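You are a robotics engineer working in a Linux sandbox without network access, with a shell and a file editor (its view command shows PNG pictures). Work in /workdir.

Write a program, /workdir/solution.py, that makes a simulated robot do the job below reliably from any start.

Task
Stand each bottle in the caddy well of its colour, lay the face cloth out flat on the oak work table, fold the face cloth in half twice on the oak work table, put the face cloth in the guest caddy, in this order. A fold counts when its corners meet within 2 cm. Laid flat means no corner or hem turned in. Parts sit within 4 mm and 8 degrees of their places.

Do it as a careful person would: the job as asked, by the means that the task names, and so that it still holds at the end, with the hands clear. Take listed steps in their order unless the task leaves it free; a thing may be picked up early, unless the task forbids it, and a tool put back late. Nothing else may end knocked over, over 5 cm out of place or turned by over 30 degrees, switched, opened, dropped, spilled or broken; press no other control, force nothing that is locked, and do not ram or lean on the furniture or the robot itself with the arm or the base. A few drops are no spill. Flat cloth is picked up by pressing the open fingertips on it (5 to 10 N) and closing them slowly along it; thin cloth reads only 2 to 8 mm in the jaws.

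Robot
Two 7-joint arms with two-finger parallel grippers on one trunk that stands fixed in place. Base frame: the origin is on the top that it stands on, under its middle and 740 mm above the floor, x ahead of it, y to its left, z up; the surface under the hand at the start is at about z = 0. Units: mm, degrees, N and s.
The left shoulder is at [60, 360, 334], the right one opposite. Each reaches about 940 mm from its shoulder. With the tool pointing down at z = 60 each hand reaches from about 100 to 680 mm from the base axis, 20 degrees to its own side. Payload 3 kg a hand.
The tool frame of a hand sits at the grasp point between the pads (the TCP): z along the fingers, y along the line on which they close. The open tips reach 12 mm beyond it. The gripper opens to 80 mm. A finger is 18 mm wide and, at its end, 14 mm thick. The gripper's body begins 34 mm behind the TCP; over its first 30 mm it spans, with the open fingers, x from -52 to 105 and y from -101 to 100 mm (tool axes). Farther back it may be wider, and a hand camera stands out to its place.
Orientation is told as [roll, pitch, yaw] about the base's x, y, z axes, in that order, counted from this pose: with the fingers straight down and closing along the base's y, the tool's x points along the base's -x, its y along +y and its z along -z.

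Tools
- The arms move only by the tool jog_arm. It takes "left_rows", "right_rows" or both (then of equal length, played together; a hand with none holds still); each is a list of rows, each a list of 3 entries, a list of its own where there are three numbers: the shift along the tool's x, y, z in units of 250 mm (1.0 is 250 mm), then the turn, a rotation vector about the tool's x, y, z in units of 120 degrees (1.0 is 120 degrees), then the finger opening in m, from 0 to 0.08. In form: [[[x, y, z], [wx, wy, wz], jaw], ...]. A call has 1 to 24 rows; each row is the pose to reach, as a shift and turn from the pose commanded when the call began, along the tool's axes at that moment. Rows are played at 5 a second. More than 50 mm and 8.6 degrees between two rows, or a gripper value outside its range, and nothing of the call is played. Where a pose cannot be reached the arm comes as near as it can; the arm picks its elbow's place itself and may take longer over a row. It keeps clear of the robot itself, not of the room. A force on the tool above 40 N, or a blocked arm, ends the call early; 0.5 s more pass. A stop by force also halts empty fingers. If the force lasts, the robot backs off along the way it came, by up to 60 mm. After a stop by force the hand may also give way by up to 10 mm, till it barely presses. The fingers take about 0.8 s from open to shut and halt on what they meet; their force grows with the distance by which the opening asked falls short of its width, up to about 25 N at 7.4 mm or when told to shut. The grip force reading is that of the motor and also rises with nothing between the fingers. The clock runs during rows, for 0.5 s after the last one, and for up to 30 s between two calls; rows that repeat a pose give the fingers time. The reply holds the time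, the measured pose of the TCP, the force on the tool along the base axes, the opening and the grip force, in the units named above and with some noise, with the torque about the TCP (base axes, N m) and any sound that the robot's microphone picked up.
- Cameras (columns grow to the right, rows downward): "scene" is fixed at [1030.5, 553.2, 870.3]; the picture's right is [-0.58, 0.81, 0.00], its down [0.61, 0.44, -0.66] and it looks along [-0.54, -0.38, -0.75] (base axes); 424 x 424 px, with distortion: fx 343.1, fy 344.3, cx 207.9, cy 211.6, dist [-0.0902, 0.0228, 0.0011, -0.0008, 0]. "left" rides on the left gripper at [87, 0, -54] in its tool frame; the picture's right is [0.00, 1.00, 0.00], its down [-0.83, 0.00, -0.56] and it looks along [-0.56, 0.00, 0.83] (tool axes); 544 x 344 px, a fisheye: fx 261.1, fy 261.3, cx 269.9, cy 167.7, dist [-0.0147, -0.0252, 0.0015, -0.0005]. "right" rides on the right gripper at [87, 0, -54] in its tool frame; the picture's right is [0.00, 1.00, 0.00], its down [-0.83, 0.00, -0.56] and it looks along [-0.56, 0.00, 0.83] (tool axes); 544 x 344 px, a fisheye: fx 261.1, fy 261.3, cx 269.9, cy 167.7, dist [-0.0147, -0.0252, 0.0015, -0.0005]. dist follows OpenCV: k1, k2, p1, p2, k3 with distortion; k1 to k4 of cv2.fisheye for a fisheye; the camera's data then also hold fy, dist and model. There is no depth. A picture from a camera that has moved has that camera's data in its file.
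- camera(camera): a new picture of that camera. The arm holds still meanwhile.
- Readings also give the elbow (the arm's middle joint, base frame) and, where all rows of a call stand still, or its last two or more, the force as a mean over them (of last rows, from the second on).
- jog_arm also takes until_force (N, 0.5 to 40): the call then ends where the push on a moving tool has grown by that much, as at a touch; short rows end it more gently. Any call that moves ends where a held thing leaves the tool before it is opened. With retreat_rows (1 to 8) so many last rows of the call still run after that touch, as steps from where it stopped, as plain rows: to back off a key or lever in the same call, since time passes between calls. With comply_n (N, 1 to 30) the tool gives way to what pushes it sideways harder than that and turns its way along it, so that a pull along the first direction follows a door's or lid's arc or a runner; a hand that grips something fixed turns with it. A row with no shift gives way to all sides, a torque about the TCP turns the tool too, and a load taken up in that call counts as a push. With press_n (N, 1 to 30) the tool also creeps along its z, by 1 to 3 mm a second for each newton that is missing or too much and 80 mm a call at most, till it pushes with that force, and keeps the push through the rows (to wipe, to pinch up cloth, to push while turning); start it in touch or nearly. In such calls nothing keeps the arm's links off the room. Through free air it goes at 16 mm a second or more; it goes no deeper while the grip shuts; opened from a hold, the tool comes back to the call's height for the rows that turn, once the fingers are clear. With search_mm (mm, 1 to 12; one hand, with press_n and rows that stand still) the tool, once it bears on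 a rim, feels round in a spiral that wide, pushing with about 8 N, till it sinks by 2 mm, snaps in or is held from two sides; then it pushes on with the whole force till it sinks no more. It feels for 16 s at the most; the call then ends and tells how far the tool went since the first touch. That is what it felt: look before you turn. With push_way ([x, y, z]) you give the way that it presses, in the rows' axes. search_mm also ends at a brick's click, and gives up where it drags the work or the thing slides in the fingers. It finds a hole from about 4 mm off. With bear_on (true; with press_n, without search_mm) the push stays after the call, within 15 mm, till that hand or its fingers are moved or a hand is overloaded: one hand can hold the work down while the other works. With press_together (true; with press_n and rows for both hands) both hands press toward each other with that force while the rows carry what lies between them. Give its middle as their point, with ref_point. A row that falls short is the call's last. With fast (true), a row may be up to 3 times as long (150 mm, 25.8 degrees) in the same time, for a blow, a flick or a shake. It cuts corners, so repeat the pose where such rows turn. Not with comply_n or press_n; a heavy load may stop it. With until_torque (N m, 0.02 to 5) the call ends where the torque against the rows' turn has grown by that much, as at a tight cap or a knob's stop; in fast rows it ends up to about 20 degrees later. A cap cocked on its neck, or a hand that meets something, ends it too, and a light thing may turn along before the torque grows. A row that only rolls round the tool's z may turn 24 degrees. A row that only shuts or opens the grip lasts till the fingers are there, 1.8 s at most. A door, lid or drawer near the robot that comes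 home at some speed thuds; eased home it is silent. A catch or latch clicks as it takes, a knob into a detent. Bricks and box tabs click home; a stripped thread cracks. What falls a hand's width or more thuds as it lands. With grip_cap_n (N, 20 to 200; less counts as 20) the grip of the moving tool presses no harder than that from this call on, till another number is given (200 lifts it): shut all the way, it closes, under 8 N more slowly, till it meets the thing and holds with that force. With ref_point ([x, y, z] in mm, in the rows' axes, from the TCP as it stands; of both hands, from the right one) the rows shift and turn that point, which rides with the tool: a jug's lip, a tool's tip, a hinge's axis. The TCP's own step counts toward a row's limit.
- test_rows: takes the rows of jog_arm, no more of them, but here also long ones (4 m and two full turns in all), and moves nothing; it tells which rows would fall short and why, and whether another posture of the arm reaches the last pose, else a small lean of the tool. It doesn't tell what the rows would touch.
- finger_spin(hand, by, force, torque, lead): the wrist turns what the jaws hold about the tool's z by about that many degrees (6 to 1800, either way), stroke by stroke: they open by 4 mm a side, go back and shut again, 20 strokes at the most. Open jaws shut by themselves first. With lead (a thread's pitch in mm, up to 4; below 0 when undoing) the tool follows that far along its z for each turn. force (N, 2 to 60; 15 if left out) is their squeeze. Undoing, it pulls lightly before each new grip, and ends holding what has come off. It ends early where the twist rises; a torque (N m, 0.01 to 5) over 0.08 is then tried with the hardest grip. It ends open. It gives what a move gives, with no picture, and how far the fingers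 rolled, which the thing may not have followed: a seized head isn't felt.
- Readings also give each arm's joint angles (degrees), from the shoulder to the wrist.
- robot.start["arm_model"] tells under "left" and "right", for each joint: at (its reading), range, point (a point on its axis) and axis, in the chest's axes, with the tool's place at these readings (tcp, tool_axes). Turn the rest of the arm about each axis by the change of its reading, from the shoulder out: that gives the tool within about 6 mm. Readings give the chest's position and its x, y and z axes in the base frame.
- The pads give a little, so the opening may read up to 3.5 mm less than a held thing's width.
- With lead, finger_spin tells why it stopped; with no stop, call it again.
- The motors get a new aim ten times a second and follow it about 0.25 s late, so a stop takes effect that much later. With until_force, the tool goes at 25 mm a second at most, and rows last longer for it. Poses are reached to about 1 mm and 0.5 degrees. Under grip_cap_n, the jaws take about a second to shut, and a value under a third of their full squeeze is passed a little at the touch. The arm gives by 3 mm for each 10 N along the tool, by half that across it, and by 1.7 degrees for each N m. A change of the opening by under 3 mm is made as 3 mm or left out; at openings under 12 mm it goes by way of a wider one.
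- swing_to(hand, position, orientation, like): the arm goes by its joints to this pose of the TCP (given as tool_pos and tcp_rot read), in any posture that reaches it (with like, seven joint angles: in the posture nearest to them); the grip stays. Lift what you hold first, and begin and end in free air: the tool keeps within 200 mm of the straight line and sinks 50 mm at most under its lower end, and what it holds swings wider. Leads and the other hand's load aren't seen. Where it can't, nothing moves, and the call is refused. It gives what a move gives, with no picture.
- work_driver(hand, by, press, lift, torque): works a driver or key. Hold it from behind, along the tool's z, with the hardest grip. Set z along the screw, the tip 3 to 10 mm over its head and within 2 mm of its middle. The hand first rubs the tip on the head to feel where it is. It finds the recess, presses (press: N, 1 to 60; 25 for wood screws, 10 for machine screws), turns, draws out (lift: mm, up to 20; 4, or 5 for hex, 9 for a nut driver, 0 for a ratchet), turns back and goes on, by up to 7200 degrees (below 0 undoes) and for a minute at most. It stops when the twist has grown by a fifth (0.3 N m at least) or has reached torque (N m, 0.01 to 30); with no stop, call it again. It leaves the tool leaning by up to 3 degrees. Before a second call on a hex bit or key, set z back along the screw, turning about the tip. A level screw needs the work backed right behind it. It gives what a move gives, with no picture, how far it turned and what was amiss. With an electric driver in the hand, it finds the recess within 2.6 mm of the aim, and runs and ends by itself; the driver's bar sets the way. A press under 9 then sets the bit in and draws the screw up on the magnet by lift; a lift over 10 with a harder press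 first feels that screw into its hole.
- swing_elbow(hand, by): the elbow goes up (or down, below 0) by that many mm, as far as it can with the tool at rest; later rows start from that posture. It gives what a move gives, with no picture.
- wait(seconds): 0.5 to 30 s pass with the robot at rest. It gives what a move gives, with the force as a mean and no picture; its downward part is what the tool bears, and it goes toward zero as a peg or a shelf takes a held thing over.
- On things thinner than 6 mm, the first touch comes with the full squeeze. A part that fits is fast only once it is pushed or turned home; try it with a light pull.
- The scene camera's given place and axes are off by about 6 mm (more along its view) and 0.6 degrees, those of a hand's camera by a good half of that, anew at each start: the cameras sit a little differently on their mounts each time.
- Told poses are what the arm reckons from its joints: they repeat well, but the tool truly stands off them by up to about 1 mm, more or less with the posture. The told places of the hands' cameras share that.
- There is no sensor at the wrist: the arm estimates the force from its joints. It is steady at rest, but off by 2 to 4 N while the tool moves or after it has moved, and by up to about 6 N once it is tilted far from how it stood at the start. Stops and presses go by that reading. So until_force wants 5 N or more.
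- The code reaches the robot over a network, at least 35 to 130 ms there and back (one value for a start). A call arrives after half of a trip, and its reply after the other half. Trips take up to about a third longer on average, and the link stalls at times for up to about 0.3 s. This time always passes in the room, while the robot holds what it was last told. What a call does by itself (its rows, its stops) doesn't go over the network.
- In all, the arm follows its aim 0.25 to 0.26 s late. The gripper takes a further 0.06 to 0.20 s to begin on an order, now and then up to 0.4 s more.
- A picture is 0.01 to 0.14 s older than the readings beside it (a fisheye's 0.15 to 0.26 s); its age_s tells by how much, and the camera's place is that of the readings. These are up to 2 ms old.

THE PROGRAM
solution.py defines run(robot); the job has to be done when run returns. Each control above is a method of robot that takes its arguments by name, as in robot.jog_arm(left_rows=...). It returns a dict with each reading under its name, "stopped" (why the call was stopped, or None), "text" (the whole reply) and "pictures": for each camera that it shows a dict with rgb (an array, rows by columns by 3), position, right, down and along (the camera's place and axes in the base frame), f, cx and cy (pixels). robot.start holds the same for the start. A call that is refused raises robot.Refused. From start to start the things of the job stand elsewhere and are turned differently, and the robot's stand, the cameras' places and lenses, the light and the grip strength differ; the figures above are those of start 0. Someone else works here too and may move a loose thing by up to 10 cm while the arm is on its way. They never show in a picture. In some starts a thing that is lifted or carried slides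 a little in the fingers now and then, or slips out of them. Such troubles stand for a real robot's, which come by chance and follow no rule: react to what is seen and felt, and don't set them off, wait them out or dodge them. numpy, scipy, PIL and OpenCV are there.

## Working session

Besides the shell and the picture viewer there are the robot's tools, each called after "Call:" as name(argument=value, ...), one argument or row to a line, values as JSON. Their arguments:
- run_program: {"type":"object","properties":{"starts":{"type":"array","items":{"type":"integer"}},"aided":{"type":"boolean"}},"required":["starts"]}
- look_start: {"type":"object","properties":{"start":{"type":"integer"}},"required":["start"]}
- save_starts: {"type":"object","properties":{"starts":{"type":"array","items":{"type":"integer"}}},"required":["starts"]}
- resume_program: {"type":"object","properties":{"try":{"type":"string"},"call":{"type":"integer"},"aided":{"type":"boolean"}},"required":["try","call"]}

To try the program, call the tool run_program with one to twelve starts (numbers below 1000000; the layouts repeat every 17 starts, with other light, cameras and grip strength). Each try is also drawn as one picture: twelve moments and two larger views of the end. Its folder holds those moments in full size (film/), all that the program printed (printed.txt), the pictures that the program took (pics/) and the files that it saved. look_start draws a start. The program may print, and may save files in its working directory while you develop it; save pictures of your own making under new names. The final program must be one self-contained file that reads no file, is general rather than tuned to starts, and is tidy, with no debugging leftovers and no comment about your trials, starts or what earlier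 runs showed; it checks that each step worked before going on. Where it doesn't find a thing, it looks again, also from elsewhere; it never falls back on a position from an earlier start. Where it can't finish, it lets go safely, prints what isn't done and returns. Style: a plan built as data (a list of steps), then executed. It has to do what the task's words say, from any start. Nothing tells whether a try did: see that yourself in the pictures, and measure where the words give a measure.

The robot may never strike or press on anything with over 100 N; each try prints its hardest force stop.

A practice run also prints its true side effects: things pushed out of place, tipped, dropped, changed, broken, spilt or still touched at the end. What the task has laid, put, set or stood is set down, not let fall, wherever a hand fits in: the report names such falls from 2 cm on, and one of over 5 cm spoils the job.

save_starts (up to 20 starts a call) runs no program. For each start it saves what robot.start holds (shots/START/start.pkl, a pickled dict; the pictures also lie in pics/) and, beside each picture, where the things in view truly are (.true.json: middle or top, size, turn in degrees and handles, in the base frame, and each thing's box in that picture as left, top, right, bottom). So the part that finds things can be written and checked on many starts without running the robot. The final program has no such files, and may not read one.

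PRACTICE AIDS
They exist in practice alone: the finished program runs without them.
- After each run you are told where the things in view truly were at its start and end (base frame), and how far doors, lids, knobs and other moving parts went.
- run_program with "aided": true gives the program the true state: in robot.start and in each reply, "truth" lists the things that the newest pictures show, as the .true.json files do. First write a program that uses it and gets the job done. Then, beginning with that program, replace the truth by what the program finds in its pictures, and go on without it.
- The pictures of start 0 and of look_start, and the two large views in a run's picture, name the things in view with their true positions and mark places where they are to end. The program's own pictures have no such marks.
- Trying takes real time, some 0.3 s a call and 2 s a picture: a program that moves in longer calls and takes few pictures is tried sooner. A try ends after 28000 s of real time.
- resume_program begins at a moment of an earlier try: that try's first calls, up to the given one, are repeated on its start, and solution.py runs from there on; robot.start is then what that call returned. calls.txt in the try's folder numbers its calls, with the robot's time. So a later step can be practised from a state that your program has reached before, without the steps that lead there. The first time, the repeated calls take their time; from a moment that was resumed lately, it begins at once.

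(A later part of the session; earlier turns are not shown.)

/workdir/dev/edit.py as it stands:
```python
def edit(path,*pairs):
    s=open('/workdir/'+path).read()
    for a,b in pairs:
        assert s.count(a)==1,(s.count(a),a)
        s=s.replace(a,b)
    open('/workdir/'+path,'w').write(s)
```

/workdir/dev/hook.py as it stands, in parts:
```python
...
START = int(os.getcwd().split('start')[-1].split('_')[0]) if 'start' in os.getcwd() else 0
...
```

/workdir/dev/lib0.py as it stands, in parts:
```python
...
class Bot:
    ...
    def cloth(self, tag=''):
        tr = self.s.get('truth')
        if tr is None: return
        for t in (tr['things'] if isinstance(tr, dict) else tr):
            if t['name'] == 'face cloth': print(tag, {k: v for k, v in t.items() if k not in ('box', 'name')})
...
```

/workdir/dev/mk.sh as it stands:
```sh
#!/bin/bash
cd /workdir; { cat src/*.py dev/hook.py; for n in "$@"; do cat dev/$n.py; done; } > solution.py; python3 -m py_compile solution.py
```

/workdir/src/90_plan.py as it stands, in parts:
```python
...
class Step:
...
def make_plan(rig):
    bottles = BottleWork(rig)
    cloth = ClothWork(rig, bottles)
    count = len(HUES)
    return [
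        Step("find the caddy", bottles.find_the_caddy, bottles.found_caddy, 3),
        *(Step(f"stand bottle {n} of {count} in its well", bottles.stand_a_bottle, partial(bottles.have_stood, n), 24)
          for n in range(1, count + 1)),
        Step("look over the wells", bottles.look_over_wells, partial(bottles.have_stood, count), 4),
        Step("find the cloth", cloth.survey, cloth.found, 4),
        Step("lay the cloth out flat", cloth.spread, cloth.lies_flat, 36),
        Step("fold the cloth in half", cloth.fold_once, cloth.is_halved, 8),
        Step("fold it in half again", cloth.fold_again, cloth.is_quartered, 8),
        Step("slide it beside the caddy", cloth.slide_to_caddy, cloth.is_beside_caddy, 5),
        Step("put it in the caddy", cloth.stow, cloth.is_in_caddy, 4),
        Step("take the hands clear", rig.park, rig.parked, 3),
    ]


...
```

Call:
run_program(
  starts=[300,301,302,303,304,305,306,307,308,309,310,311],
  aided=true,
)

```text
start 300: the program crashed; ended at 63 s after 28 calls; force stops 0; side effects: gc bath foam is still touched; gc cloth is still touched; picture: runs/051_start300/film.png
truly, at the start (base frame, mm): after sun bottle middle [313.0, 375.0, 44.0], turned -102.0 degrees; bath foam bottle middle [393.0, 255.0, 44.0], turned -93.0 degrees; hand wash bottle middle [382.0, 469.0, 39.0], turned 18.0 degrees; bath salts bottle middle [313.0, 255.0, 37.0], turned -75.0 degrees; shampoo bottle middle [353.0, 315.0, 44.0], turned -66.0 degrees; face cloth middle [311.0, -40.0, 12.0], its own corners [[367.0, 74.0, 3.0], [284.0, 128.0, 3.0], [222.0, -153.0, 10.0], [330.0, -206.0, 8.0]], 42% lying open; oak work table top [303.0, 0.0, 0.0], turned -90.0 degrees; guest caddy top [290.0, -325.0, 5.0],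 turned -90.0 degrees; toiletries tray middle [353.0, 315.0, 6.0], turned -90.0 degrees; yellow t-shirt middle [591.0, -371.0, 32.0], its own corners (two of the hem, then the upper outer ends) [[512.0, -376.0, 1.0], [584.0, -367.0, 1.0], [640.0, -469.0, 1.0], [536.0, -294.0, 1.0]], the middle of its top edge [675.0, -393.0, 5.0], 20% lying open
truly, at the end (base frame, mm): after sun bottle middle [313.0, 374.0, 44.0], turned -102.0 degrees; bath foam bottle middle [394.0, 254.0, 44.0], turned -93.0 degrees; bath salts bottle middle [313.0, 254.0, 37.0], turned -75.0 degrees; shampoo bottle middle [353.0, 314.0, 44.0], turned -66.0 degrees; face cloth middle [427.0, 18.0, 11.0], its own corners [[466.0, 140.0, 3.0], [367.0, 181.0, 3.0], [365.0, -106.0, 18.0], [459.0, -145.0, 4.0]], 45% lying open; oak work table top [303.0, 0.0, 0.0], turned -90.0 degrees; guest caddy top [290.0, -325.0, 5.0], turned -90.0 degrees; toiletries tray middle [353.0, 314.0, 6.0], turned -90.0 degrees; guest caddy middle [328.0, -325.0, 14.0], turned -90.0 degrees; yellow t-shirt middle [591.0, -371.0, 32.0], its own corners (two of the hem, then the upper outer ends) [[512.0, -376.0, 1.0], [584.0, -367.0, 1.0], [640.0, -469.0, 1.0], [536.0, -294.0, 1.0]], the middle of its top edge [675.0, -393.0, 5.0], 20% lying open
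Traceback (most recent call last):
  File "solution.py", line 1613, in run
    cloth.spread()
    ~~~~~~~~~~~~^^
  File "solution.py", line 1424, in spread
    if self.hem_tries > 6 or not any(self.draw_out_by_hem(hem) or self.slide_hem_to_hands(hem) for hem in hems):
                                 ~~~^^^^^^^^^^^^^^^^^^^^^^^^^^^^^^^^^^^^^^^^^^^^^^^^^^^^^^^^^^^^^^^^^^^^^^^^^^^
  File "solution.py", line 1424, in <genexpr>
    if self.hem_tries > 6 or not any(self.draw_out_by_hem(hem) or self.slide_hem_to_hands(hem) for hem in hems):
                                     ~~~~~~~~~~~~~~~~~~~~^^^^^
  File "solution.py", line 1383, in draw_out_by_hem
    self.pinch(edges, nip, 25)
    ~~~~~~~~~~^^^^^^^^^^^^^^^^
  File "solution.py", line 1310, in pinch
    raise Setback("the fingers closed on nothing")
<run_path>.Setback: the fingers closed on nothing

start 301: the program crashed; ended at 64 s after 28 calls; force stops 0; side effects: gc bath foam is still touched; gc cloth is still touched; picture: runs/051_start301/film.png
truly, at the start (base frame, mm): after sun bottle middle [325.0, 279.0, 44.0], turned -111.0 degrees; bath foam bottle middle [385.0, 148.0, 44.0], turned -102.0 degrees; hand wash bottle middle [438.0, 372.0, 39.0], turned 166.0 degrees; bath salts bottle middle [306.0, 161.0, 37.0], turned -84.0 degrees; shampoo bottle middle [355.0, 213.0, 44.0], turned -75.0 degrees; face cloth middle [327.0, -117.0, 12.0], its own corners [[385.0, -5.0, 3.0], [303.0, 51.0, 3.0], [234.0, -228.0, 10.0], [350.0, -286.0, 3.0]], 43% lying open; oak work table top [303.0, -100.0, 0.0], turned -90.0 degrees; guest caddy top [291.0, -425.0, 5.0], turned -90.0 degrees; toiletries tray middle [355.0, 213.0, 6.0], turned -99.0 degrees; yellow t-shirt middle [591.0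, -471.0, 32.0], its own corners (two of the hem, then the upper outer ends) [[512.0, -475.0, 1.0], [584.0, -467.0, 1.0], [640.0, -569.0, 1.0], [536.0, -394.0, 1.0]], the middle of its top edge [675.0, -493.0, 5.0], 20% lying open
truly, at the end (base frame, mm): after sun bottle middle [325.0, 279.0, 44.0], turned -111.0 degrees; bath foam bottle middle [385.0, 147.0, 44.0], turned -104.0 degrees; hand wash bottle middle [438.0, 372.0, 39.0], turned 166.0 degrees; bath salts bottle middle [306.0, 160.0, 37.0], turned -84.0 degrees; shampoo bottle middle [355.0, 213.0, 44.0], turned -75.0 degrees; face cloth middle [427.0, -80.0, 11.0], its own corners [[466.0, 43.0, 3.0], [363.0, 82.0, 3.0], [366.0, -206.0, 17.0], [464.0, -242.0, 3.0]], 45% lying open; oak work table top [303.0, -100.0, 0.0], turned -90.0 degrees; guest caddy top [291.0, -425.0, 5.0], turned -90.0 degrees; toiletries tray middle [355.0, 213.0, 6.0], turned -99.0 degrees; guest caddy middle [328.0, -425.0, 14.0], turned -90.0 degrees; yellow t-shirt middle [591.0, -471.0, 32.0], its own corners (two of the hem, then the upper outer ends) [[512.0, -475.0, 1.0], [584.0, -467.0, 1.0], [640.0, -569.0, 1.0], [536.0, -394.0, 1.0]], the middle of its top edge [675.0, -493.0, 5.0], 20% lying open
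Traceback (most recent call last):
  File "solution.py", line 1613, in run
    cloth.spread()
    ~~~~~~~~~~~~^^
  File "solution.py", line 1424, in spread
    if self.hem_tries > 6 or not any(self.draw_out_by_hem(hem) or self.slide_hem_to_hands(hem) for hem in hems):
                                 ~~~^^^^^^^^^^^^^^^^^^^^^^^^^^^^^^^^^^^^^^^^^^^^^^^^^^^^^^^^^^^^^^^^^^^^^^^^^^^
  File "solution.py", line 1424, in <genexpr>
    if self.hem_tries > 6 or not any(self.draw_out_by_hem(hem) or self.slide_hem_to_hands(hem) for hem in hems):
                                     ~~~~~~~~~~~~~~~~~~~~^^^^^
  File "solution.py", line 1383, in draw_out_by_hem
    self.pinch(edges, nip, 25)
    ~~~~~~~~~~^^^^^^^^^^^^^^^^
  File "solution.py", line 1310, in pinch
    raise Setback("the fingers closed on nothing")
<run_path>.Setback: the fingers closed on nothing

start 302: the program ran to its end; ended at 215 s after 104 calls; force stops 0; side effects: none; picture: runs/051_start302/film.png
truly, at the start (base frame, mm): after sun bottle middle [303.0, 277.0, 44.0], turned -84.0 degrees; bath foam bottle middle [415.0, 186.0, 44.0], turned -75.0 degrees; hand wash bottle middle [357.0, 299.0, 44.0], turned 132.0 degrees; bath salts bottle middle [339.0, 162.0, 37.0], turned -57.0 degrees; shampoo bottle middle [359.0, 232.0, 44.0], turned -48.0 degrees; face cloth middle [356.0, -128.0, 12.0], its own corners [[411.0, -14.0, 3.0], [327.0, 40.0, 3.0], [266.0, -241.0, 10.0], [384.0, -296.0, 3.0]], 43% lying open; oak work table top [303.0, -100.0, 0.0], turned -90.0 degrees; guest caddy top [290.0, -425.0, 5.0], turned -90.0 degrees; toiletries tray middle [359.0, 232.0, 6.0], turned -72.0 degrees; yellow t-shirt middle [591.0, -471.0, 32.0], its own corners (two of the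 hem, then the upper outer ends) [[512.0, -476.0, 1.0], [584.0, -467.0, 1.0], [640.0, -569.0, 1.0], [536.0, -394.0, 1.0]], the middle of its top edge [675.0, -493.0, 5.0], 20% lying open
truly, at the end (base frame, mm): after sun bottle middle [303.0, 277.0, 44.0], turned -84.0 degrees; bath foam bottle middle [365.0, 204.0, 19.0], turned -93.0 degrees; hand wash bottle middle [357.0, 299.0, 44.0], turned 132.0 degrees; bath salts bottle middle [338.0, 161.0, 37.0], turned -58.0 degrees; shampoo bottle middle [359.0, 232.0, 44.0], turned -49.0 degrees; face cloth middle [288.0, -419.0, 18.0], its own corners [[221.0, -357.0, 8.0], [219.0, -350.0, 14.0], [220.0, -347.0, 19.0], [218.0, -356.0, 28.0]], 25% lying open; oak work table top [303.0, -100.0, 0.0], turned -90.0 degrees; guest caddy top [290.0, -425.0, 5.0], turned -90.0 degrees; guest caddy middle [328.0, -425.0, 14.0], turned -90.0 degrees; yellow t-shirt middle [591.0, -471.0, 32.0], its own corners (two of the hem, then the upper outer ends) [[512.0, -476.0, 1.0], [584.0, -467.0, 1.0], [640.0, -569.0, 1.0], [536.0, -394.0, 1.0]], the middle of its top edge [675.0, -493.0, 5.0], 20% lying open

start 303: the program ran to its end; ended at 181 s after 86 calls; force stops 0; side effects: none; picture: runs/051_start303/film.png
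truly, at the start (base frame, mm): after sun bottle middle [325.0, 373.0, 44.0], turned -96.0 degrees; bath foam bottle middle [416.0, 261.0, 44.0], turned -87.0 degrees; hand wash bottle middle [432.0, 456.0, 39.0], turned 152.0 degrees; bath salts bottle middle [337.0, 253.0, 37.0], turned -69.0 degrees; shampoo bottle middle [371.0, 317.0, 44.0], turned -60.0 degrees; face cloth middle [378.0, -9.0, 12.0], its own corners [[415.0, 112.0, 3.0], [324.0, 153.0, 3.0], [307.0, -135.0, 10.0], [432.0, -171.0, 3.0]], 43% lying open; oak work table top [303.0, 0.0, 0.0], turned -90.0 degrees; guest caddy top [290.0, -325.0, 5.0], turned -90.0 degrees; toiletries tray middle [371.0, 317.0, 6.0], turned -84.0 degrees
truly, at the end (base frame, mm): after sun bottle middle [325.0, 372.0, 44.0], turned -96.0 degrees; bath foam bottle middle [366.0, 284.0, 19.0], turned -101.0 degrees; hand wash bottle middle [432.0, 456.0, 39.0], turned 152.0 degrees; bath salts bottle middle [279.0, 241.0, 19.0], turned -84.0 degrees; shampoo bottle middle [371.0, 318.0, 44.0], turned -60.0 degrees; face cloth middle [290.0, -330.0, 19.0], its own corners [[221.0, -255.0, 8.0], [226.0, -257.0, 14.0], [223.0, -258.0, 19.0], [222.0, -263.0, 29.0]], 25% lying open; oak work table top [303.0, 0.0, 0.0], turned -90.0 degrees; guest caddy top [290.0, -325.0, 5.0], turned -90.0 degrees; guest caddy middle [328.0, -325.0, 14.0], turned -90.0 degrees; yellow t-shirt middle [591.0, -371.0, 32.0], its own corners (two of the hem, then the upper outer ends) [[512.0, -376.0, 1.0], [584.0, -367.0, 1.0], [640.0, -469.0, 1.0], [536.0, -294.0, 1.0]], the middle of its top edge [675.0, -393.0, 5.0], 20% lying open; toiletries tray middle [371.0, 317.0, 6.0], turned -84.0 degrees

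start 304: the program crashed; ended at 59 s after 28 calls; force stops 0; side effects: gc bath foam is still touched; gc cloth is still touched; picture: runs/051_start304/film.png
truly, at the start (base frame, mm): after sun bottle middle [313.0, 275.0, 44.0], turned -102.0 degrees; bath foam bottle middle [393.0, 155.0, 44.0], turned -93.0 degrees; hand wash bottle middle [354.0, 347.0, 39.0], turned 39.0 degrees; bath salts bottle middle [313.0, 155.0, 37.0], turned -75.0 degrees; shampoo bottle middle [353.0, 215.0, 44.0], turned -66.0 degrees; face cloth middle [345.0, -77.0, 12.0], its own corners [[398.0, 38.0, 3.0], [313.0, 91.0, 3.0], [257.0, -191.0, 10.0], [376.0, -245.0, 3.0]], 42% lying open; oak work table top [303.0, -100.0, 0.0], turned -90.0 degrees; guest caddy top [291.0, -425.0, 5.0], turned -90.0 degrees; toiletries tray middle [353.0, 215.0, 6.0], turned -90.0 degrees
truly, at the end (base frame, mm): after sun bottle middle [313.0, 275.0, 44.0], turned -102.0 degrees; bath foam bottle middle [393.0, 155.0, 44.0], turned -93.0 degrees; hand wash bottle middle [354.0, 347.0, 39.0], turned 39.0 degrees; bath salts bottle middle [313.0, 155.0, 37.0], turned -75.0 degrees; shampoo bottle middle [353.0, 215.0, 44.0], turned -66.0 degrees; face cloth middle [425.0, -79.0, 11.0], its own corners [[461.0, 46.0, 3.0], [363.0, 81.0, 3.0], [367.0, -205.0, 18.0], [463.0, -238.0, 3.0]], 44% lying open; oak work table top [303.0, -100.0, 0.0], turned -90.0 degrees; guest caddy top [291.0, -425.0, 5.0], turned -90.0 degrees; toiletries tray middle [353.0, 215.0, 6.0], turned -90.0 degrees; guest caddy middle [328.0, -425.0, 14.0], turned -90.0 degrees; clock case tray middle [503.0, -190.0, -180.0], turned -90.0 degrees; yellow t-shirt middle [591.0, -471.0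, 32.0], its own corners (two of the hem, then the upper outer ends) [[512.0, -475.0, 1.0], [584.0, -467.0, 1.0], [640.0, -569.0, 1.0], [536.0, -394.0, 1.0]], the middle of its top edge [675.0, -493.0, 5.0], 20% lying open; clock dial tray middle [503.0, -490.0, -180.0], turned -90.0 degrees
Traceback (most recent call last):
  File "solution.py", line 1613, in run
    cloth.spread()
    ~~~~~~~~~~~~^^
  File "solution.py", line 1424, in spread
    if self.hem_tries > 6 or not any(self.draw_out_by_hem(hem) or self.slide_hem_to_hands(hem) for hem in hems):
                                 ~~~^^^^^^^^^^^^^^^^^^^^^^^^^^^^^^^^^^^^^^^^^^^^^^^^^^^^^^^^^^^^^^^^^^^^^^^^^^^
  File "solution.py", line 1424, in <genexpr>
    if self.hem_tries > 6 or not any(self.draw_out_by_hem(hem) or self.slide_hem_to_hands(hem) for hem in hems):
                                     ~~~~~~~~~~~~~~~~~~~~^^^^^
  File "solution.py", line 1383, in draw_out_by_hem
    self.pinch(edges, nip, 25)
    ~~~~~~~~~~^^^^^^^^^^^^^^^^
  File "solution.py", line 1310, in pinch
    raise Setback("the fingers closed on nothing")
<run_path>.Setback: the fingers closed on nothing

start 305: the program ran to its end; ended at 198 s after 94 calls; force stops 0; side effects: none; picture: runs/051_start305/film.png
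truly, at the start (base frame, mm): after sun bottle middle [306.0, 375.0, 44.0], turned -101.0 degrees; bath foam bottle middle [388.0, 257.0, 44.0], turned -92.0 degrees; hand wash bottle middle [454.0, 372.0, 39.0], turned -108.0 degrees; bath salts bottle middle [308.0, 255.0, 37.0], turned -74.0 degrees; shampoo bottle middle [347.0, 316.0, 44.0], turned -65.0 degrees; face cloth middle [375.0, -4.0, 12.0], its own corners [[428.0, 111.0, 3.0], [343.0, 164.0, 3.0], [288.0, -119.0, 10.0], [407.0, -172.0, 3.0]], 42% lying open; oak work table top [303.0, 0.0, 0.0], turned -90.0 degrees; guest caddy top [290.0, -325.0, 5.0], turned -90.0 degrees; toiletries tray middle [347.0, 316.0, 6.0], turned -89.0 degrees
truly, at the end (base frame, mm): after sun bottle middle [306.0, 375.0, 44.0], turned -101.0 degrees; bath foam bottle middle [388.0, 257.0, 44.0], turned -92.0 degrees; hand wash bottle middle [454.0, 372.0, 39.0], turned -108.0 degrees; bath salts bottle middle [308.0, 255.0, 37.0], turned -74.0 degrees; shampoo bottle middle [347.0, 316.0, 44.0], turned -65.0 degrees; face cloth middle [286.0, -326.0, 18.0], its own corners [[212.0, -256.0, 8.0], [213.0, -254.0, 18.0], [208.0, -264.0, 19.0], [208.0, -273.0, 28.0]], 26% lying open; oak work table top [303.0, 0.0, 0.0], turned -90.0 degrees; guest caddy top [290.0, -325.0, 5.0], turned -90.0 degrees; guest caddy middle [328.0, -325.0, 14.0], turned -90.0 degrees; yellow t-shirt middle [591.0, -371.0, 32.0], its own corners (two of the hem, then the upper outer ends) [[512.0, -376.0, 1.0], [584.0, -367.0, 1.0], [640.0, -469.0, 1.0], [536.0, -294.0, 1.0]], the middle of its top edge [675.0, -393.0, 5.0], 20% lying open; toiletries tray middle [347.0, 316.0, 6.0], turned -89.0 degrees

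start 306: the program ran to its end; ended at 204 s after 94 calls; force stops 0; side effects: none; picture: runs/051_start306/film.png
truly, at the start (base frame, mm): after sun bottle middle [363.0, 375.0, 44.0], turned -102.0 degrees; bath foam bottle middle [443.0, 255.0, 44.0], turned -93.0 degrees; hand wash bottle middle [504.0, 411.0, 39.0], turned 60.0 degrees; bath salts bottle middle [363.0, 255.0, 37.0], turned -75.0 degrees; shampoo bottle middle [403.0, 315.0, 44.0], turned -66.0 degrees; face cloth middle [416.0, -17.0, 12.0], its own corners [[471.0, 97.0, 3.0], [387.0, 151.0, 3.0], [327.0, -131.0, 10.0], [445.0, -185.0, 3.0]], 43% lying open; oak work table top [353.0, 0.0, 0.0], turned -90.0 degrees; guest caddy top [340.0, -325.0, 5.0], turned -90.0 degrees; toiletries tray middle [403.0, 315.0, 6.0], turned -90.0 degrees; yellow t-shirt middle [641.0, -371.0, 32.0], its own corners (two of the hem, then the upper outer ends) [[562.0, -376.0, 1.0], [634.0, -367.0, 1.0], [690.0, -469.0, 1.0], [586.0, -294.0, 1.0]], the middle of its top edge [725.0, -393.0, 5.0], 20% lying open
truly, at the end (base frame, mm): after sun bottle middle [363.0, 375.0, 44.0], turned -102.0 degrees; bath foam bottle middle [445.0, 308.0, 19.0], turned 177.0 degrees; hand wash bottle middle [504.0, 411.0, 39.0], turned 60.0 degrees; bath salts bottle middle [363.0, 255.0, 37.0], turned -75.0 degrees; shampoo bottle middle [403.0, 315.0, 44.0], turned -66.0 degrees; face cloth middle [342.0, -322.0, 18.0], its own corners [[275.0, -254.0, 8.0], [277.0, -250.0, 14.0], [282.0, -236.0, 11.0], [276.0, -244.0, 25.0]], 27% lying open; oak work table top [353.0, 0.0, 0.0], turned -90.0 degrees; guest caddy top [340.0, -325.0, 5.0], turned -90.0 degrees; guest caddy middle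 [378.0, -325.0, 14.0], turned -90.0 degrees; yellow t-shirt middle [641.0, -371.0, 32.0], its own corners (two of the hem, then the upper outer ends) [[562.0, -376.0, 1.0], [634.0, -367.0, 1.0], [690.0, -469.0, 1.0], [586.0, -294.0, 1.0]], the middle of its top edge [725.0, -393.0, 5.0], 20% lying open; toiletries tray middle [403.0, 315.0, 6.0], turned -90.0 degrees

start 307: the program ran to its end; ended at 223 s after 104 calls; force stops 0; side effects: none; picture: runs/051_start307/film.png
truly, at the start (base frame, mm): after sun bottle middle [333.0, 292.0, 44.0], turned -104.0 degrees; bath foam bottle middle [408.0, 169.0, 44.0], turned -95.0 degrees; hand wash bottle middle [413.0, 289.0, 44.0], turned -86.0 degrees; bath salts bottle middle [328.0, 172.0, 37.0], turned -77.0 degrees; shampoo bottle middle [371.0, 231.0, 44.0], turned -68.0 degrees; face cloth middle [306.0, -154.0, 14.0], its own corners [[365.0, -41.0, 3.0], [281.0, 13.0, 3.0], [215.0, -264.0, 11.0], [313.0, -313.0, 35.0]], 41% lying open; oak work table top [303.0, -100.0, 0.0], turned -90.0 degrees; guest caddy top [291.0, -425.0, 5.0], turned -90.0 degrees; toiletries tray middle [371.0, 231.0, 6.0], turned -92.0 degrees
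truly, at the end (base frame, mm): after sun bottle middle [333.0, 292.0, 44.0], turned -104.0 degrees; bath foam bottle middle [363.0, 160.0, 19.0], turned -75.0 degrees; hand wash bottle middle [413.0, 289.0, 44.0], turned -86.0 degrees; bath salts bottle middle [203.0, 70.0, 14.0], turned 60.0 degrees; shampoo bottle middle [371.0, 231.0, 44.0], turned -68.0 degrees; face cloth middle [292.0, -428.0, 18.0], its own corners [[221.0, -360.0, 8.0], [225.0, -354.0, 12.0], [221.0, -352.0, 17.0], [218.0, -363.0, 27.0]], 27% lying open; oak work table top [303.0, -100.0, 0.0], turned -90.0 degrees; guest caddy top [290.0, -425.0, 5.0], turned -90.0 degrees; guest caddy middle [328.0, -425.0, 14.0], turned -90.0 degrees; yellow t-shirt middle [591.0, -471.0, 32.0], its own corners (two of the hem, then the upper outer ends) [[512.0, -475.0, 1.0], [584.0, -467.0, 1.0], [640.0, -569.0, 1.0], [536.0, -394.0, 1.0]], the middle of its top edge [675.0, -493.0, 5.0], 20% lying open

start 308: the program ran to its end; ended at 216 s after 104 calls; force stops 0; side effects: none; picture: runs/051_start308/film.png
truly, at the start (base frame, mm): after sun bottle middle [377.0, 324.0, 44.0], turned -103.0 degrees; bath foam bottle middle [455.0, 202.0, 44.0], turned -94.0 degrees; hand wash bottle middle [481.0, 394.0, 39.0], turned -160.0 degrees; bath salts bottle middle [375.0, 204.0, 37.0], turned -76.0 degrees; shampoo bottle middle [416.0, 263.0, 44.0], turned -67.0 degrees; face cloth middle [364.0, -104.0, 14.0], its own corners [[428.0, 6.0, 3.0], [347.0, 65.0, 3.0], [267.0, -209.0, 11.0], [363.0, -264.0, 36.0]], 42% lying open; oak work table top [353.0, -50.0, 0.0], turned -90.0 degrees; guest caddy top [340.0, -375.0, 5.0], turned -90.0 degrees; toiletries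 tray middle [416.0, 263.0, 6.0], turned -91.0 degrees; yellow t-shirt middle [641.0, -421.0, 32.0], its own corners (two of the hem, then the upper outer ends) [[562.0, -426.0, 1.0], [634.0, -417.0, 1.0], [690.0, -519.0, 1.0], [586.0, -344.0, 1.0]], the middle of its top edge [725.0, -443.0, 5.0], 20% lying open
truly, at the end (base frame, mm): after sun bottle middle [377.0, 324.0, 44.0], turned -103.0 degrees; bath foam bottle middle [459.0, 254.0, 19.0], turned 175.0 degrees; hand wash bottle middle [481.0, 394.0, 39.0], turned -160.0 degrees; bath salts bottle middle [375.0, 203.0, 37.0], turned -76.0 degrees; shampoo bottle middle [416.0, 263.0, 44.0], turned -67.0 degrees; face cloth middle [348.0, -364.0, 18.0], its own corners [[286.0, -293.0, 8.0], [287.0, -282.0, 13.0], [291.0, -279.0, 18.0], [291.0, -291.0, 27.0]], 26% lying open; oak work table top [353.0, -50.0, 0.0], turned -90.0 degrees; guest caddy top [340.0, -374.0, 5.0], turned -90.0 degrees; guest caddy middle [378.0, -374.0, 14.0], turned -90.0 degrees; yellow t-shirt middle [641.0, -421.0, 32.0], its own corners (two of the hem, then the upper outer ends) [[562.0, -426.0, 1.0], [634.0, -417.0, 1.0], [690.0, -519.0, 1.0], [586.0, -344.0, 1.0]], the middle of its top edge [725.0, -443.0, 5.0], 20% lying open

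start 309: the program crashed; ended at 59 s after 28 calls; force stops 0; side effects: gc bath foam is still touched; gc cloth is still touched; picture: runs/051_start309/film.png
truly, at the start (base frame, mm): after sun bottle middle [311.0, 320.0, 44.0], turned -100.0 degrees; bath foam bottle middle [396.0, 204.0, 44.0], turned -91.0 degrees; hand wash bottle middle [405.0, 411.0, 39.0], turned -153.0 degrees; bath salts bottle middle [316.0, 200.0, 37.0], turned -73.0 degrees; shampoo bottle middle [354.0, 262.0, 44.0], turned -64.0 degrees; face cloth middle [315.0, -39.0, 12.0], its own corners [[377.0, 72.0, 3.0], [297.0, 131.0, 3.0], [218.0, -146.0, 10.0], [332.0, -209.0, 3.0]], 42% lying open; oak work table top [303.0, -50.0, 0.0], turned -90.0 degrees; guest caddy top [291.0, -375.0, 5.0], turned -90.0 degrees; toiletries tray middle [354.0, 262.0, 6.0], turned -88.0 degrees; yellow t-shirt middle [591.0, -421.0, 32.0], its own corners (two of the hem, then the upper outer ends) [[512.0, -425.0, 1.0], [584.0, -417.0, 1.0], [640.0, -519.0, 1.0], [536.0, -344.0, 1.0]], the middle of its top edge [675.0, -443.0, 5.0], 20% lying open
truly, at the end (base frame, mm): after sun bottle middle [311.0, 320.0, 44.0], turned -100.0 degrees; bath foam bottle middle [396.0, 203.0, 44.0], turned -90.0 degrees; hand wash bottle middle [405.0, 411.0, 39.0], turned -153.0 degrees; bath salts bottle middle [316.0, 200.0, 37.0], turned -73.0 degrees; shampoo bottle middle [354.0, 262.0, 44.0], turned -64.0 degrees; face cloth middle [427.0, -29.0, 11.0], its own corners [[465.0, 94.0, 3.0], [367.0, 134.0, 3.0], [364.0, -153.0, 17.0], [461.0, -191.0, 3.0]], 45% lying open; oak work table top [303.0, -50.0, 0.0], turned -90.0 degrees; guest caddy top [291.0, -375.0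, 5.0], turned -90.0 degrees; toiletries tray middle [354.0, 262.0, 6.0], turned -88.0 degrees; guest caddy middle [328.0, -375.0, 14.0], turned -90.0 degrees; yellow t-shirt middle [591.0, -421.0, 32.0], its own corners (two of the hem, then the upper outer ends) [[512.0, -425.0, 1.0], [584.0, -417.0, 1.0], [640.0, -519.0, 1.0], [536.0, -344.0, 1.0]], the middle of its top edge [675.0, -443.0, 5.0], 20% lying open
Traceback (most recent call last):
  File "solution.py", line 1613, in run
    cloth.spread()
    ~~~~~~~~~~~~^^
  File "solution.py", line 1424, in spread
    if self.hem_tries > 6 or not any(self.draw_out_by_hem(hem) or self.slide_hem_to_hands(hem) for hem in hems):
                                 ~~~^^^^^^^^^^^^^^^^^^^^^^^^^^^^^^^^^^^^^^^^^^^^^^^^^^^^^^^^^^^^^^^^^^^^^^^^^^^
  File "solution.py", line 1424, in <genexpr>
    if self.hem_tries > 6 or not any(self.draw_out_by_hem(hem) or self.slide_hem_to_hands(hem) for hem in hems):
                                     ~~~~~~~~~~~~~~~~~~~~^^^^^
  File "solution.py", line 1383, in draw_out_by_hem
    self.pinch(edges, nip, 25)
    ~~~~~~~~~~^^^^^^^^^^^^^^^^
  File "solution.py", line 1310, in pinch
    raise Setback("the fingers closed on nothing")
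<run_path>.Setback: the fingers closed on nothing

start 310: the program ran to its end; ended at 224 s after 104 calls; force stops 0; side effects: none; picture: runs/051_start310/film.png
truly, at the start (base frame, mm): after sun bottle middle [363.0, 275.0, 44.0], turned -102.0 degrees; bath foam bottle middle [443.0, 155.0, 44.0], turned -93.0 degrees; hand wash bottle middle [462.0, 366.0, 39.0], turned -20.0 degrees; bath salts bottle middle [363.0, 155.0, 37.0], turned -75.0 degrees; shampoo bottle middle [403.0, 215.0, 44.0], turned -66.0 degrees; face cloth middle [411.0, -97.0, 12.0], its own corners [[455.0, 22.0, 3.0], [367.0, 68.0, 3.0], [332.0, -218.0, 10.0], [455.0, -262.0, 3.0]], 43% lying open; oak work table top [353.0, -100.0, 0.0], turned -90.0 degrees; guest caddy top [340.0, -425.0, 5.0], turned -90.0 degrees; guest caddy middle [378.0, -425.0, 14.0], turned -90.0 degrees; toiletries tray middle [403.0, 215.0, 6.0], turned -90.0 degrees; yellow t-shirt middle [641.0, -471.0, 32.0], its own corners (two of the hem, then the upper outer ends) [[562.0, -476.0, 1.0], [634.0, -467.0, 1.0], [690.0, -569.0, 1.0], [586.0, -394.0, 1.0]], the middle of its top edge [725.0, -493.0, 5.0], 20% lying open; clock case tray middle [553.0, -190.0, -180.0], turned -90.0 degrees
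truly, at the end (base frame, mm): after sun bottle middle [363.0, 275.0, 44.0], turned -102.0 degrees; bath foam bottle middle [452.0, 207.0, 19.0], turned -9.0 degrees; hand wash bottle middle [462.0, 366.0, 39.0], turned -20.0 degrees; bath salts bottle middle [363.0, 155.0, 37.0], turned -75.0 degrees; shampoo bottle middle [403.0, 215.0, 44.0], turned -66.0 degrees; face cloth middle [340.0, -429.0, 17.0], its own corners [[275.0, -358.0, 8.0], [269.0, -357.0, 14.0], [270.0, -350.0, 18.0], [269.0, -363.0, 27.0]], 27% lying open; oak work table top [353.0, -100.0, 0.0], turned -90.0 degrees; guest caddy top [340.0, -425.0, 5.0], turned -90.0 degrees; guest caddy middle [378.0, -425.0, 14.0], turned -90.0 degrees; yellow t-shirt middle [641.0, -471.0, 32.0], its own corners (two of the hem, then the upper outer ends) [[562.0, -476.0, 1.0], [634.0, -467.0, 1.0], [690.0, -569.0, 1.0], [586.0, -394.0, 1.0]], the middle of its top edge [725.0, -493.0, 5.0], 20% lying open

start 311: the program ran to its end; ended at 223 s after 104 calls; force stops 0; side effects: none; picture: runs/051_start311/film.png
truly, at the start (base frame, mm): after sun bottle middle [370.0, 324.0, 44.0], turned -102.0 degrees; bath foam bottle middle [451.0, 205.0, 44.0], turned -93.0 degrees; hand wash bottle middle [440.0, 419.0, 39.0], turned 127.0 degrees; bath salts bottle middle [371.0, 204.0, 37.0], turned -75.0 degrees; shampoo bottle middle [411.0, 265.0, 44.0], turned -66.0 degrees; face cloth middle [344.0, -18.0, 12.0], its own corners [[411.0, 89.0, 3.0], [333.0, 152.0, 3.0], [242.0, -121.0, 10.0], [354.0, -189.0, 3.0]], 43% lying open; oak work table top [353.0, -50.0, 0.0], turned -90.0 degrees; guest caddy top [341.0, -375.0, 5.0], turned -90.0 degrees; toiletries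 tray middle [411.0, 265.0, 6.0], turned -90.0 degrees; yellow t-shirt middle [641.0, -421.0, 32.0], its own corners (two of the hem, then the upper outer ends) [[562.0, -425.0, 1.0], [634.0, -417.0, 1.0], [690.0, -519.0, 1.0], [586.0, -344.0, 1.0]], the middle of its top edge [725.0, -443.0, 5.0], 20% lying open; guest caddy middle [378.0, -375.0, 14.0], turned -90.0 degrees
truly, at the end (base frame, mm): after sun bottle middle [371.0, 324.0, 44.0], turned -102.0 degrees; bath foam bottle middle [458.0, 257.0, 19.0], turned -7.0 degrees; hand wash bottle middle [440.0, 419.0, 39.0], turned 127.0 degrees; bath salts bottle middle [372.0, 204.0, 37.0], turned -75.0 degrees; shampoo bottle middle [411.0, 265.0, 44.0], turned -66.0 degrees; face cloth middle [344.0, -380.0, 19.0], its own corners [[279.0, -296.0, 8.0], [285.0, -299.0, 15.0], [288.0, -300.0, 21.0], [278.0, -308.0, 27.0]], 26% lying open; oak work table top [353.0, -50.0, 0.0], turned -90.0 degrees; guest caddy top [341.0, -375.0, 5.0], turned -90.0 degrees; guest caddy middle [378.0, -375.0, 14.0], turned -90.0 degrees; yellow t-shirt middle [641.0, -421.0, 32.0], its own corners (two of the hem, then the upper outer ends) [[562.0, -425.0, 1.0], [634.0, -417.0, 1.0], [690.0, -519.0, 1.0], [586.0, -344.0, 1.0]], the middle of its top edge [725.0, -443.0, 5.0], 20% lying open
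```

```bash
cd /workdir; for d in runs/051*; do echo "== $d"; grep -E "\] (FOLD2|STOWED|LAG|stroke|VAR)" $d/log.txt | sed 's/^[^]]*] //' | cut -c1-120; done
```

```text
== runs/051_start300
VAR {'min': 8, 'h': 14, 'back': 2} 
== runs/051_start301
VAR {'min': 8, 'h': 17, 'back': 2} 
== runs/051_start302
VAR {'min': 8, 'h': 20, 'back': 2} 
FOLD2 [-8.  7.  7.] [-6.  7. 12.] [-2.  0. 20.] 11 | True 
STOWED [-2.  7.  6.] [-1.  9. 11.] [-1. -1. 19.] 10 | True [0.23 8.16] mid [-1.  6.] bay [290.0, -425.0] top 46.0 
LAG [-2.  7.  6.] [-1.  9. 11.] [-1. -1. 19.] 10 | [0.5 9. ] 
stroke [-0.   3.9] [-0.1, 0.3, 1.7] 
LAG [-2.  7.  6.] [-1.  9. 11.] [-2. -1. 19.] 10 | [0.  8.5] 
stroke [-0.    3.25] [0.1, 1.7, 0.9] 
LAG [-2.  7.  6.] [-1. 10. 11.] [-3.  1. 20.] 10 | [0. 7.] 
STOWED [-2.  7.  6.] [-1. 10. 11.] [-3.  1. 20.] 10 | True [-1.13  7.71] mid [-2.  6.] bay [290.0, -425.0] top 39.0 
== runs/051_start303
VAR {'min': 8, 'h': 14, 'back': -8} 
FOLD2 [0. 6. 6.] [ 0.  8. 11.] [ 4.  4. 22.] 8 | True 
STOWED [ 5. -2.  6.] [ 2. -3. 11.] [ 1. -8. 21.] 8 | True [ 1.6  -3.17] mid [ 0. -5.] bay [290.0, -325.0] top 40.0 
LAG [ 5. -2.  6.] [ 2. -3. 11.] [ 1. -8. 21.] 8 | [2.  4.5] 
LAG [ 5. -2.  6.] [ 2. -3. 11.] [ 1. -8. 21.] 8 | [2.  4.5] 
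LAG [ 5. -2.  6.] [ 2. -3. 11.] [ 1. -8. 21.] 8 | [2.  4.5] 
STOWED [ 5. -2.  6.] [ 2. -3. 11.] [ 1. -8. 21.] 8 | True [ 1.54 -3.08] mid [ 0. -5.] bay [290.0, -325.0] top 40.0 
== runs/051_start304
VAR {'min': 8, 'h': 17, 'back': -8} 
== runs/051_start305
VAR {'min': 8, 'h': 20, 'back': -8} 
FOLD2 [1. 5. 6.] [-1.  3. 11.] [ 6.  1. 21.] 7 | True 
STOWED [ 2.  2. 10.] [-3. -8. 12.] [ -2. -16.  21.] 18 | True [-3.15 -0.81] mid [-4. -1.] bay [290.0, -325.0] top 40.0 
LAG [ 2.  2. 10.] [-3. -8. 12.] [ -2. -16.  21.] 18 | [ 1.5 15.5] 
stroke [ 0.02 12.35] [1.4, -0.2, 2.0] 
LAG [ 1.  2. 10.] [-4. -8. 11.] [ -4. -17.  20.] 20 | [ 0.  15.5] 
stroke [ 0.02 12.35] [0.1, 0.6, 3.3] 
LAG [ 1.  2. 10.] [-4. -8. 11.] [ -4. -17.  20.] 20 | [ 0.  15.5] 
STOWED [ 1.  2. 10.] [-4. -8. 11.] [ -4. -17.  20.] 20 | True [-3.75  0.14] mid [-4. -1.] bay [290.0, -325.0] top 40.0 
== runs/051_start306
VAR {'min': 8, 'h': 14, 'back': 2} 
FOLD2 [-1.  5.  7.] [ 5. 20. 11.] [ 8. 13. 19.] 21 | True 
STOWED [2. 4. 6.] [ 7. 17.  5.] [ 3.  5. 18.] 18 | True [3.79 5.6 ] mid [2. 1.] bay [340.0, -325.0] top 43.0 
LAG [2. 4. 6.] [ 7. 17.  5.] [ 3.  5. 18.] 18 | [ 2.5 12. ] 
stroke [-0.49  7.8 ] [-0.7, 0.4, 3.3] 
LAG [2. 4. 6.] [ 7. 17.  5.] [ 3.  7. 18.] 18 | [ 4. 10.] 
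stroke [-2.   5.2] [0.0, 0.1, 3.0] 
LAG [2. 4. 6.] [ 7. 18.  3.] [ 1. 10. 17.] 19 | [1. 9.] 
STOWED [2. 4. 6.] [ 7. 18.  3.] [ 1. 10. 17.] 19 | True [4.28 8.01] mid [2. 3.] bay [340.0, -325.0] top 43.0 
== runs/051_start307
VAR {'min': 8, 'h': 17, 'back': 2} 
FOLD2 [-2.  7.  5.] [-2. 12. 10.] [ 4.  6. 21.] 12 | True 
STOWED [5. 6. 4.] [1. 6. 9.] [-1. -5. 20.] 13 | True [ 1.65 -1.96] mid [ 1. -4.] bay [291.0, -425.0] top 40.0 
LAG [5. 6. 4.] [1. 6. 9.] [-1. -5. 20.] 13 | [0. 9.] 
stroke [-0.01  3.9 ] [0.6, -0.1, 1.8] 
LAG [4. 6. 4.] [0. 7. 9.] [-2. -4. 19.] 12 | [0. 9.] 
stroke [-0.01  3.9 ] [1.4, -0.1, 1.2] 
LAG [4. 6. 4.] [0. 8. 9.] [-3. -3. 19.] 11 | [ 0. 10.] 
STOWED [4. 6. 4.] [0. 8. 9.] [-3. -3. 19.] 11 | True [1.32 0.29] mid [ 2. -3.] bay [290.0, -425.0] top 40.0 
== runs/051_start308
VAR {'min': 8, 'h': 20, 'back': 2} 
FOLD2 [-3.  7.  6.] [-2. 15. 10.] [10. 13. 19.] 16 | True 
STOWED [ 3. 10.  6.] [ 7. 12. 10.] [11. -2. 19.] 15 | True [ 7.54 11.71] mid [9. 9.] bay [340.0, -374.0] top 48.0 
LAG [ 3. 10.  6.] [ 7. 12. 10.] [11. -2. 19.] 15 | [11.  12.5] 
stroke [-9.02  8.43] [-1.1, -1.8, 3.0] 
LAG [ 1. 11.  5.] [ 5. 14. 10.] [ 7.  2. 19.] 15 | [ 7.5 10.5] 
stroke [-5.52  5.83] [-1.8, -0.4, 2.5] 
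LAG [ 1. 11.  5.] [ 5. 14. 10.] [ 5.  2. 19.] 15 | [5.  9.5] 
STOWED [ 1. 11.  5.] [ 5. 14. 10.] [ 5.  2. 19.] 15 | True [ 7.06 11.5 ] mid [ 8. 10.] bay [340.0, -374.0] top 44.0 
== runs/051_start309
VAR {'min': 8, 'h': 14, 'back': -8} 
== runs/051_start310
VAR {'min': 8, 'h': 17, 'back': -8} 
FOLD2 [-10.   7.   7.] [-8.  7. 12.] [-2.  0. 20.] 12 | True 
STOWED [-6.  0.  6.] [-5.  4. 12.] [ -7. -10.  19.] 14 | True [-0.59 -4.29] mid [ 0. -7.] bay [340.0, -425.0] top 37.0 
LAG [-6.  0.  6.] [-5.  4. 12.] [ -7. -10.  19.] 14 | [ 0.  13.5] 
stroke [-0.03  9.75] [0.0, 0.0, 2.4] 
LAG [-6.  1.  6.] [-5.  7. 11.] [-6. -6. 19.] 13 | [ 2. 12.] 
stroke [-0.03  7.8 ] [0.7, -0.5, 1.6] 
LAG [-6.  1.  6.] [-5.  8. 10.] [-6. -5. 19.] 13 | [ 2. 12.] 
STOWED [-6.  1.  6.] [-5.  8. 10.] [-6. -5. 19.] 13 | True [-0.38 -0.87] mid [ 0. -4.] bay [340.0, -425.0] top 36.0 
== runs/051_start311
VAR {'min': 8, 'h': 20, 'back': -8} 
FOLD2 [1. 3. 6.] [ 6. 10. 12.] [ 7.  6. 20.] 12 | True 
STOWED [ 6. -3.  7.] [ 9. -4. 13.] [  3. -14.  20.] 14 | True [ 7.37 -5.37] mid [ 3. -6.] bay [341.0, -375.0] top 43.0 
LAG [ 6. -3.  7.] [ 9. -4. 13.] [  3. -14.  20.] 14 | [ 4. 11.] 
stroke [-2.01  6.5 ] [1.4, -0.7, 0.9] 
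LAG [ 6. -3.  7.] [ 9. -4. 13.] [  0. -14.  19.] 14 | [ 2.5 10. ] 
stroke [-0.5  5.2] [0.2, -1.4, 1.2] 
LAG [ 6. -3.  7.] [ 9. -4. 13.] [ -1. -12.  19.] 13 | [1.  7.5] 
STOWED [ 6. -3.  7.] [ 9. -4. 13.] [ -1. -12.  19.] 13 | True [ 7.48 -4.67] mid [ 3. -5.] bay [341.0, -375.0] top 41.0 
```

```bash
cd /workdir && python3 - <<'E'
import sys; sys.path.insert(0,'dev')
from edit import edit
edit('src/90_plan.py',('''        Step("take the hands clear"''','''        Step("square up its layers", cloth.square_up, cloth.is_squared_up, 4),
        Step("take the hands clear"'''))
E
cat > dev/q2.py <<'E'
P = dict(min=13, h=12, back=[2, -8][START % 2 if START < 340 else 0])
E
dev/mk.sh q2
```

```text
(no output)
```

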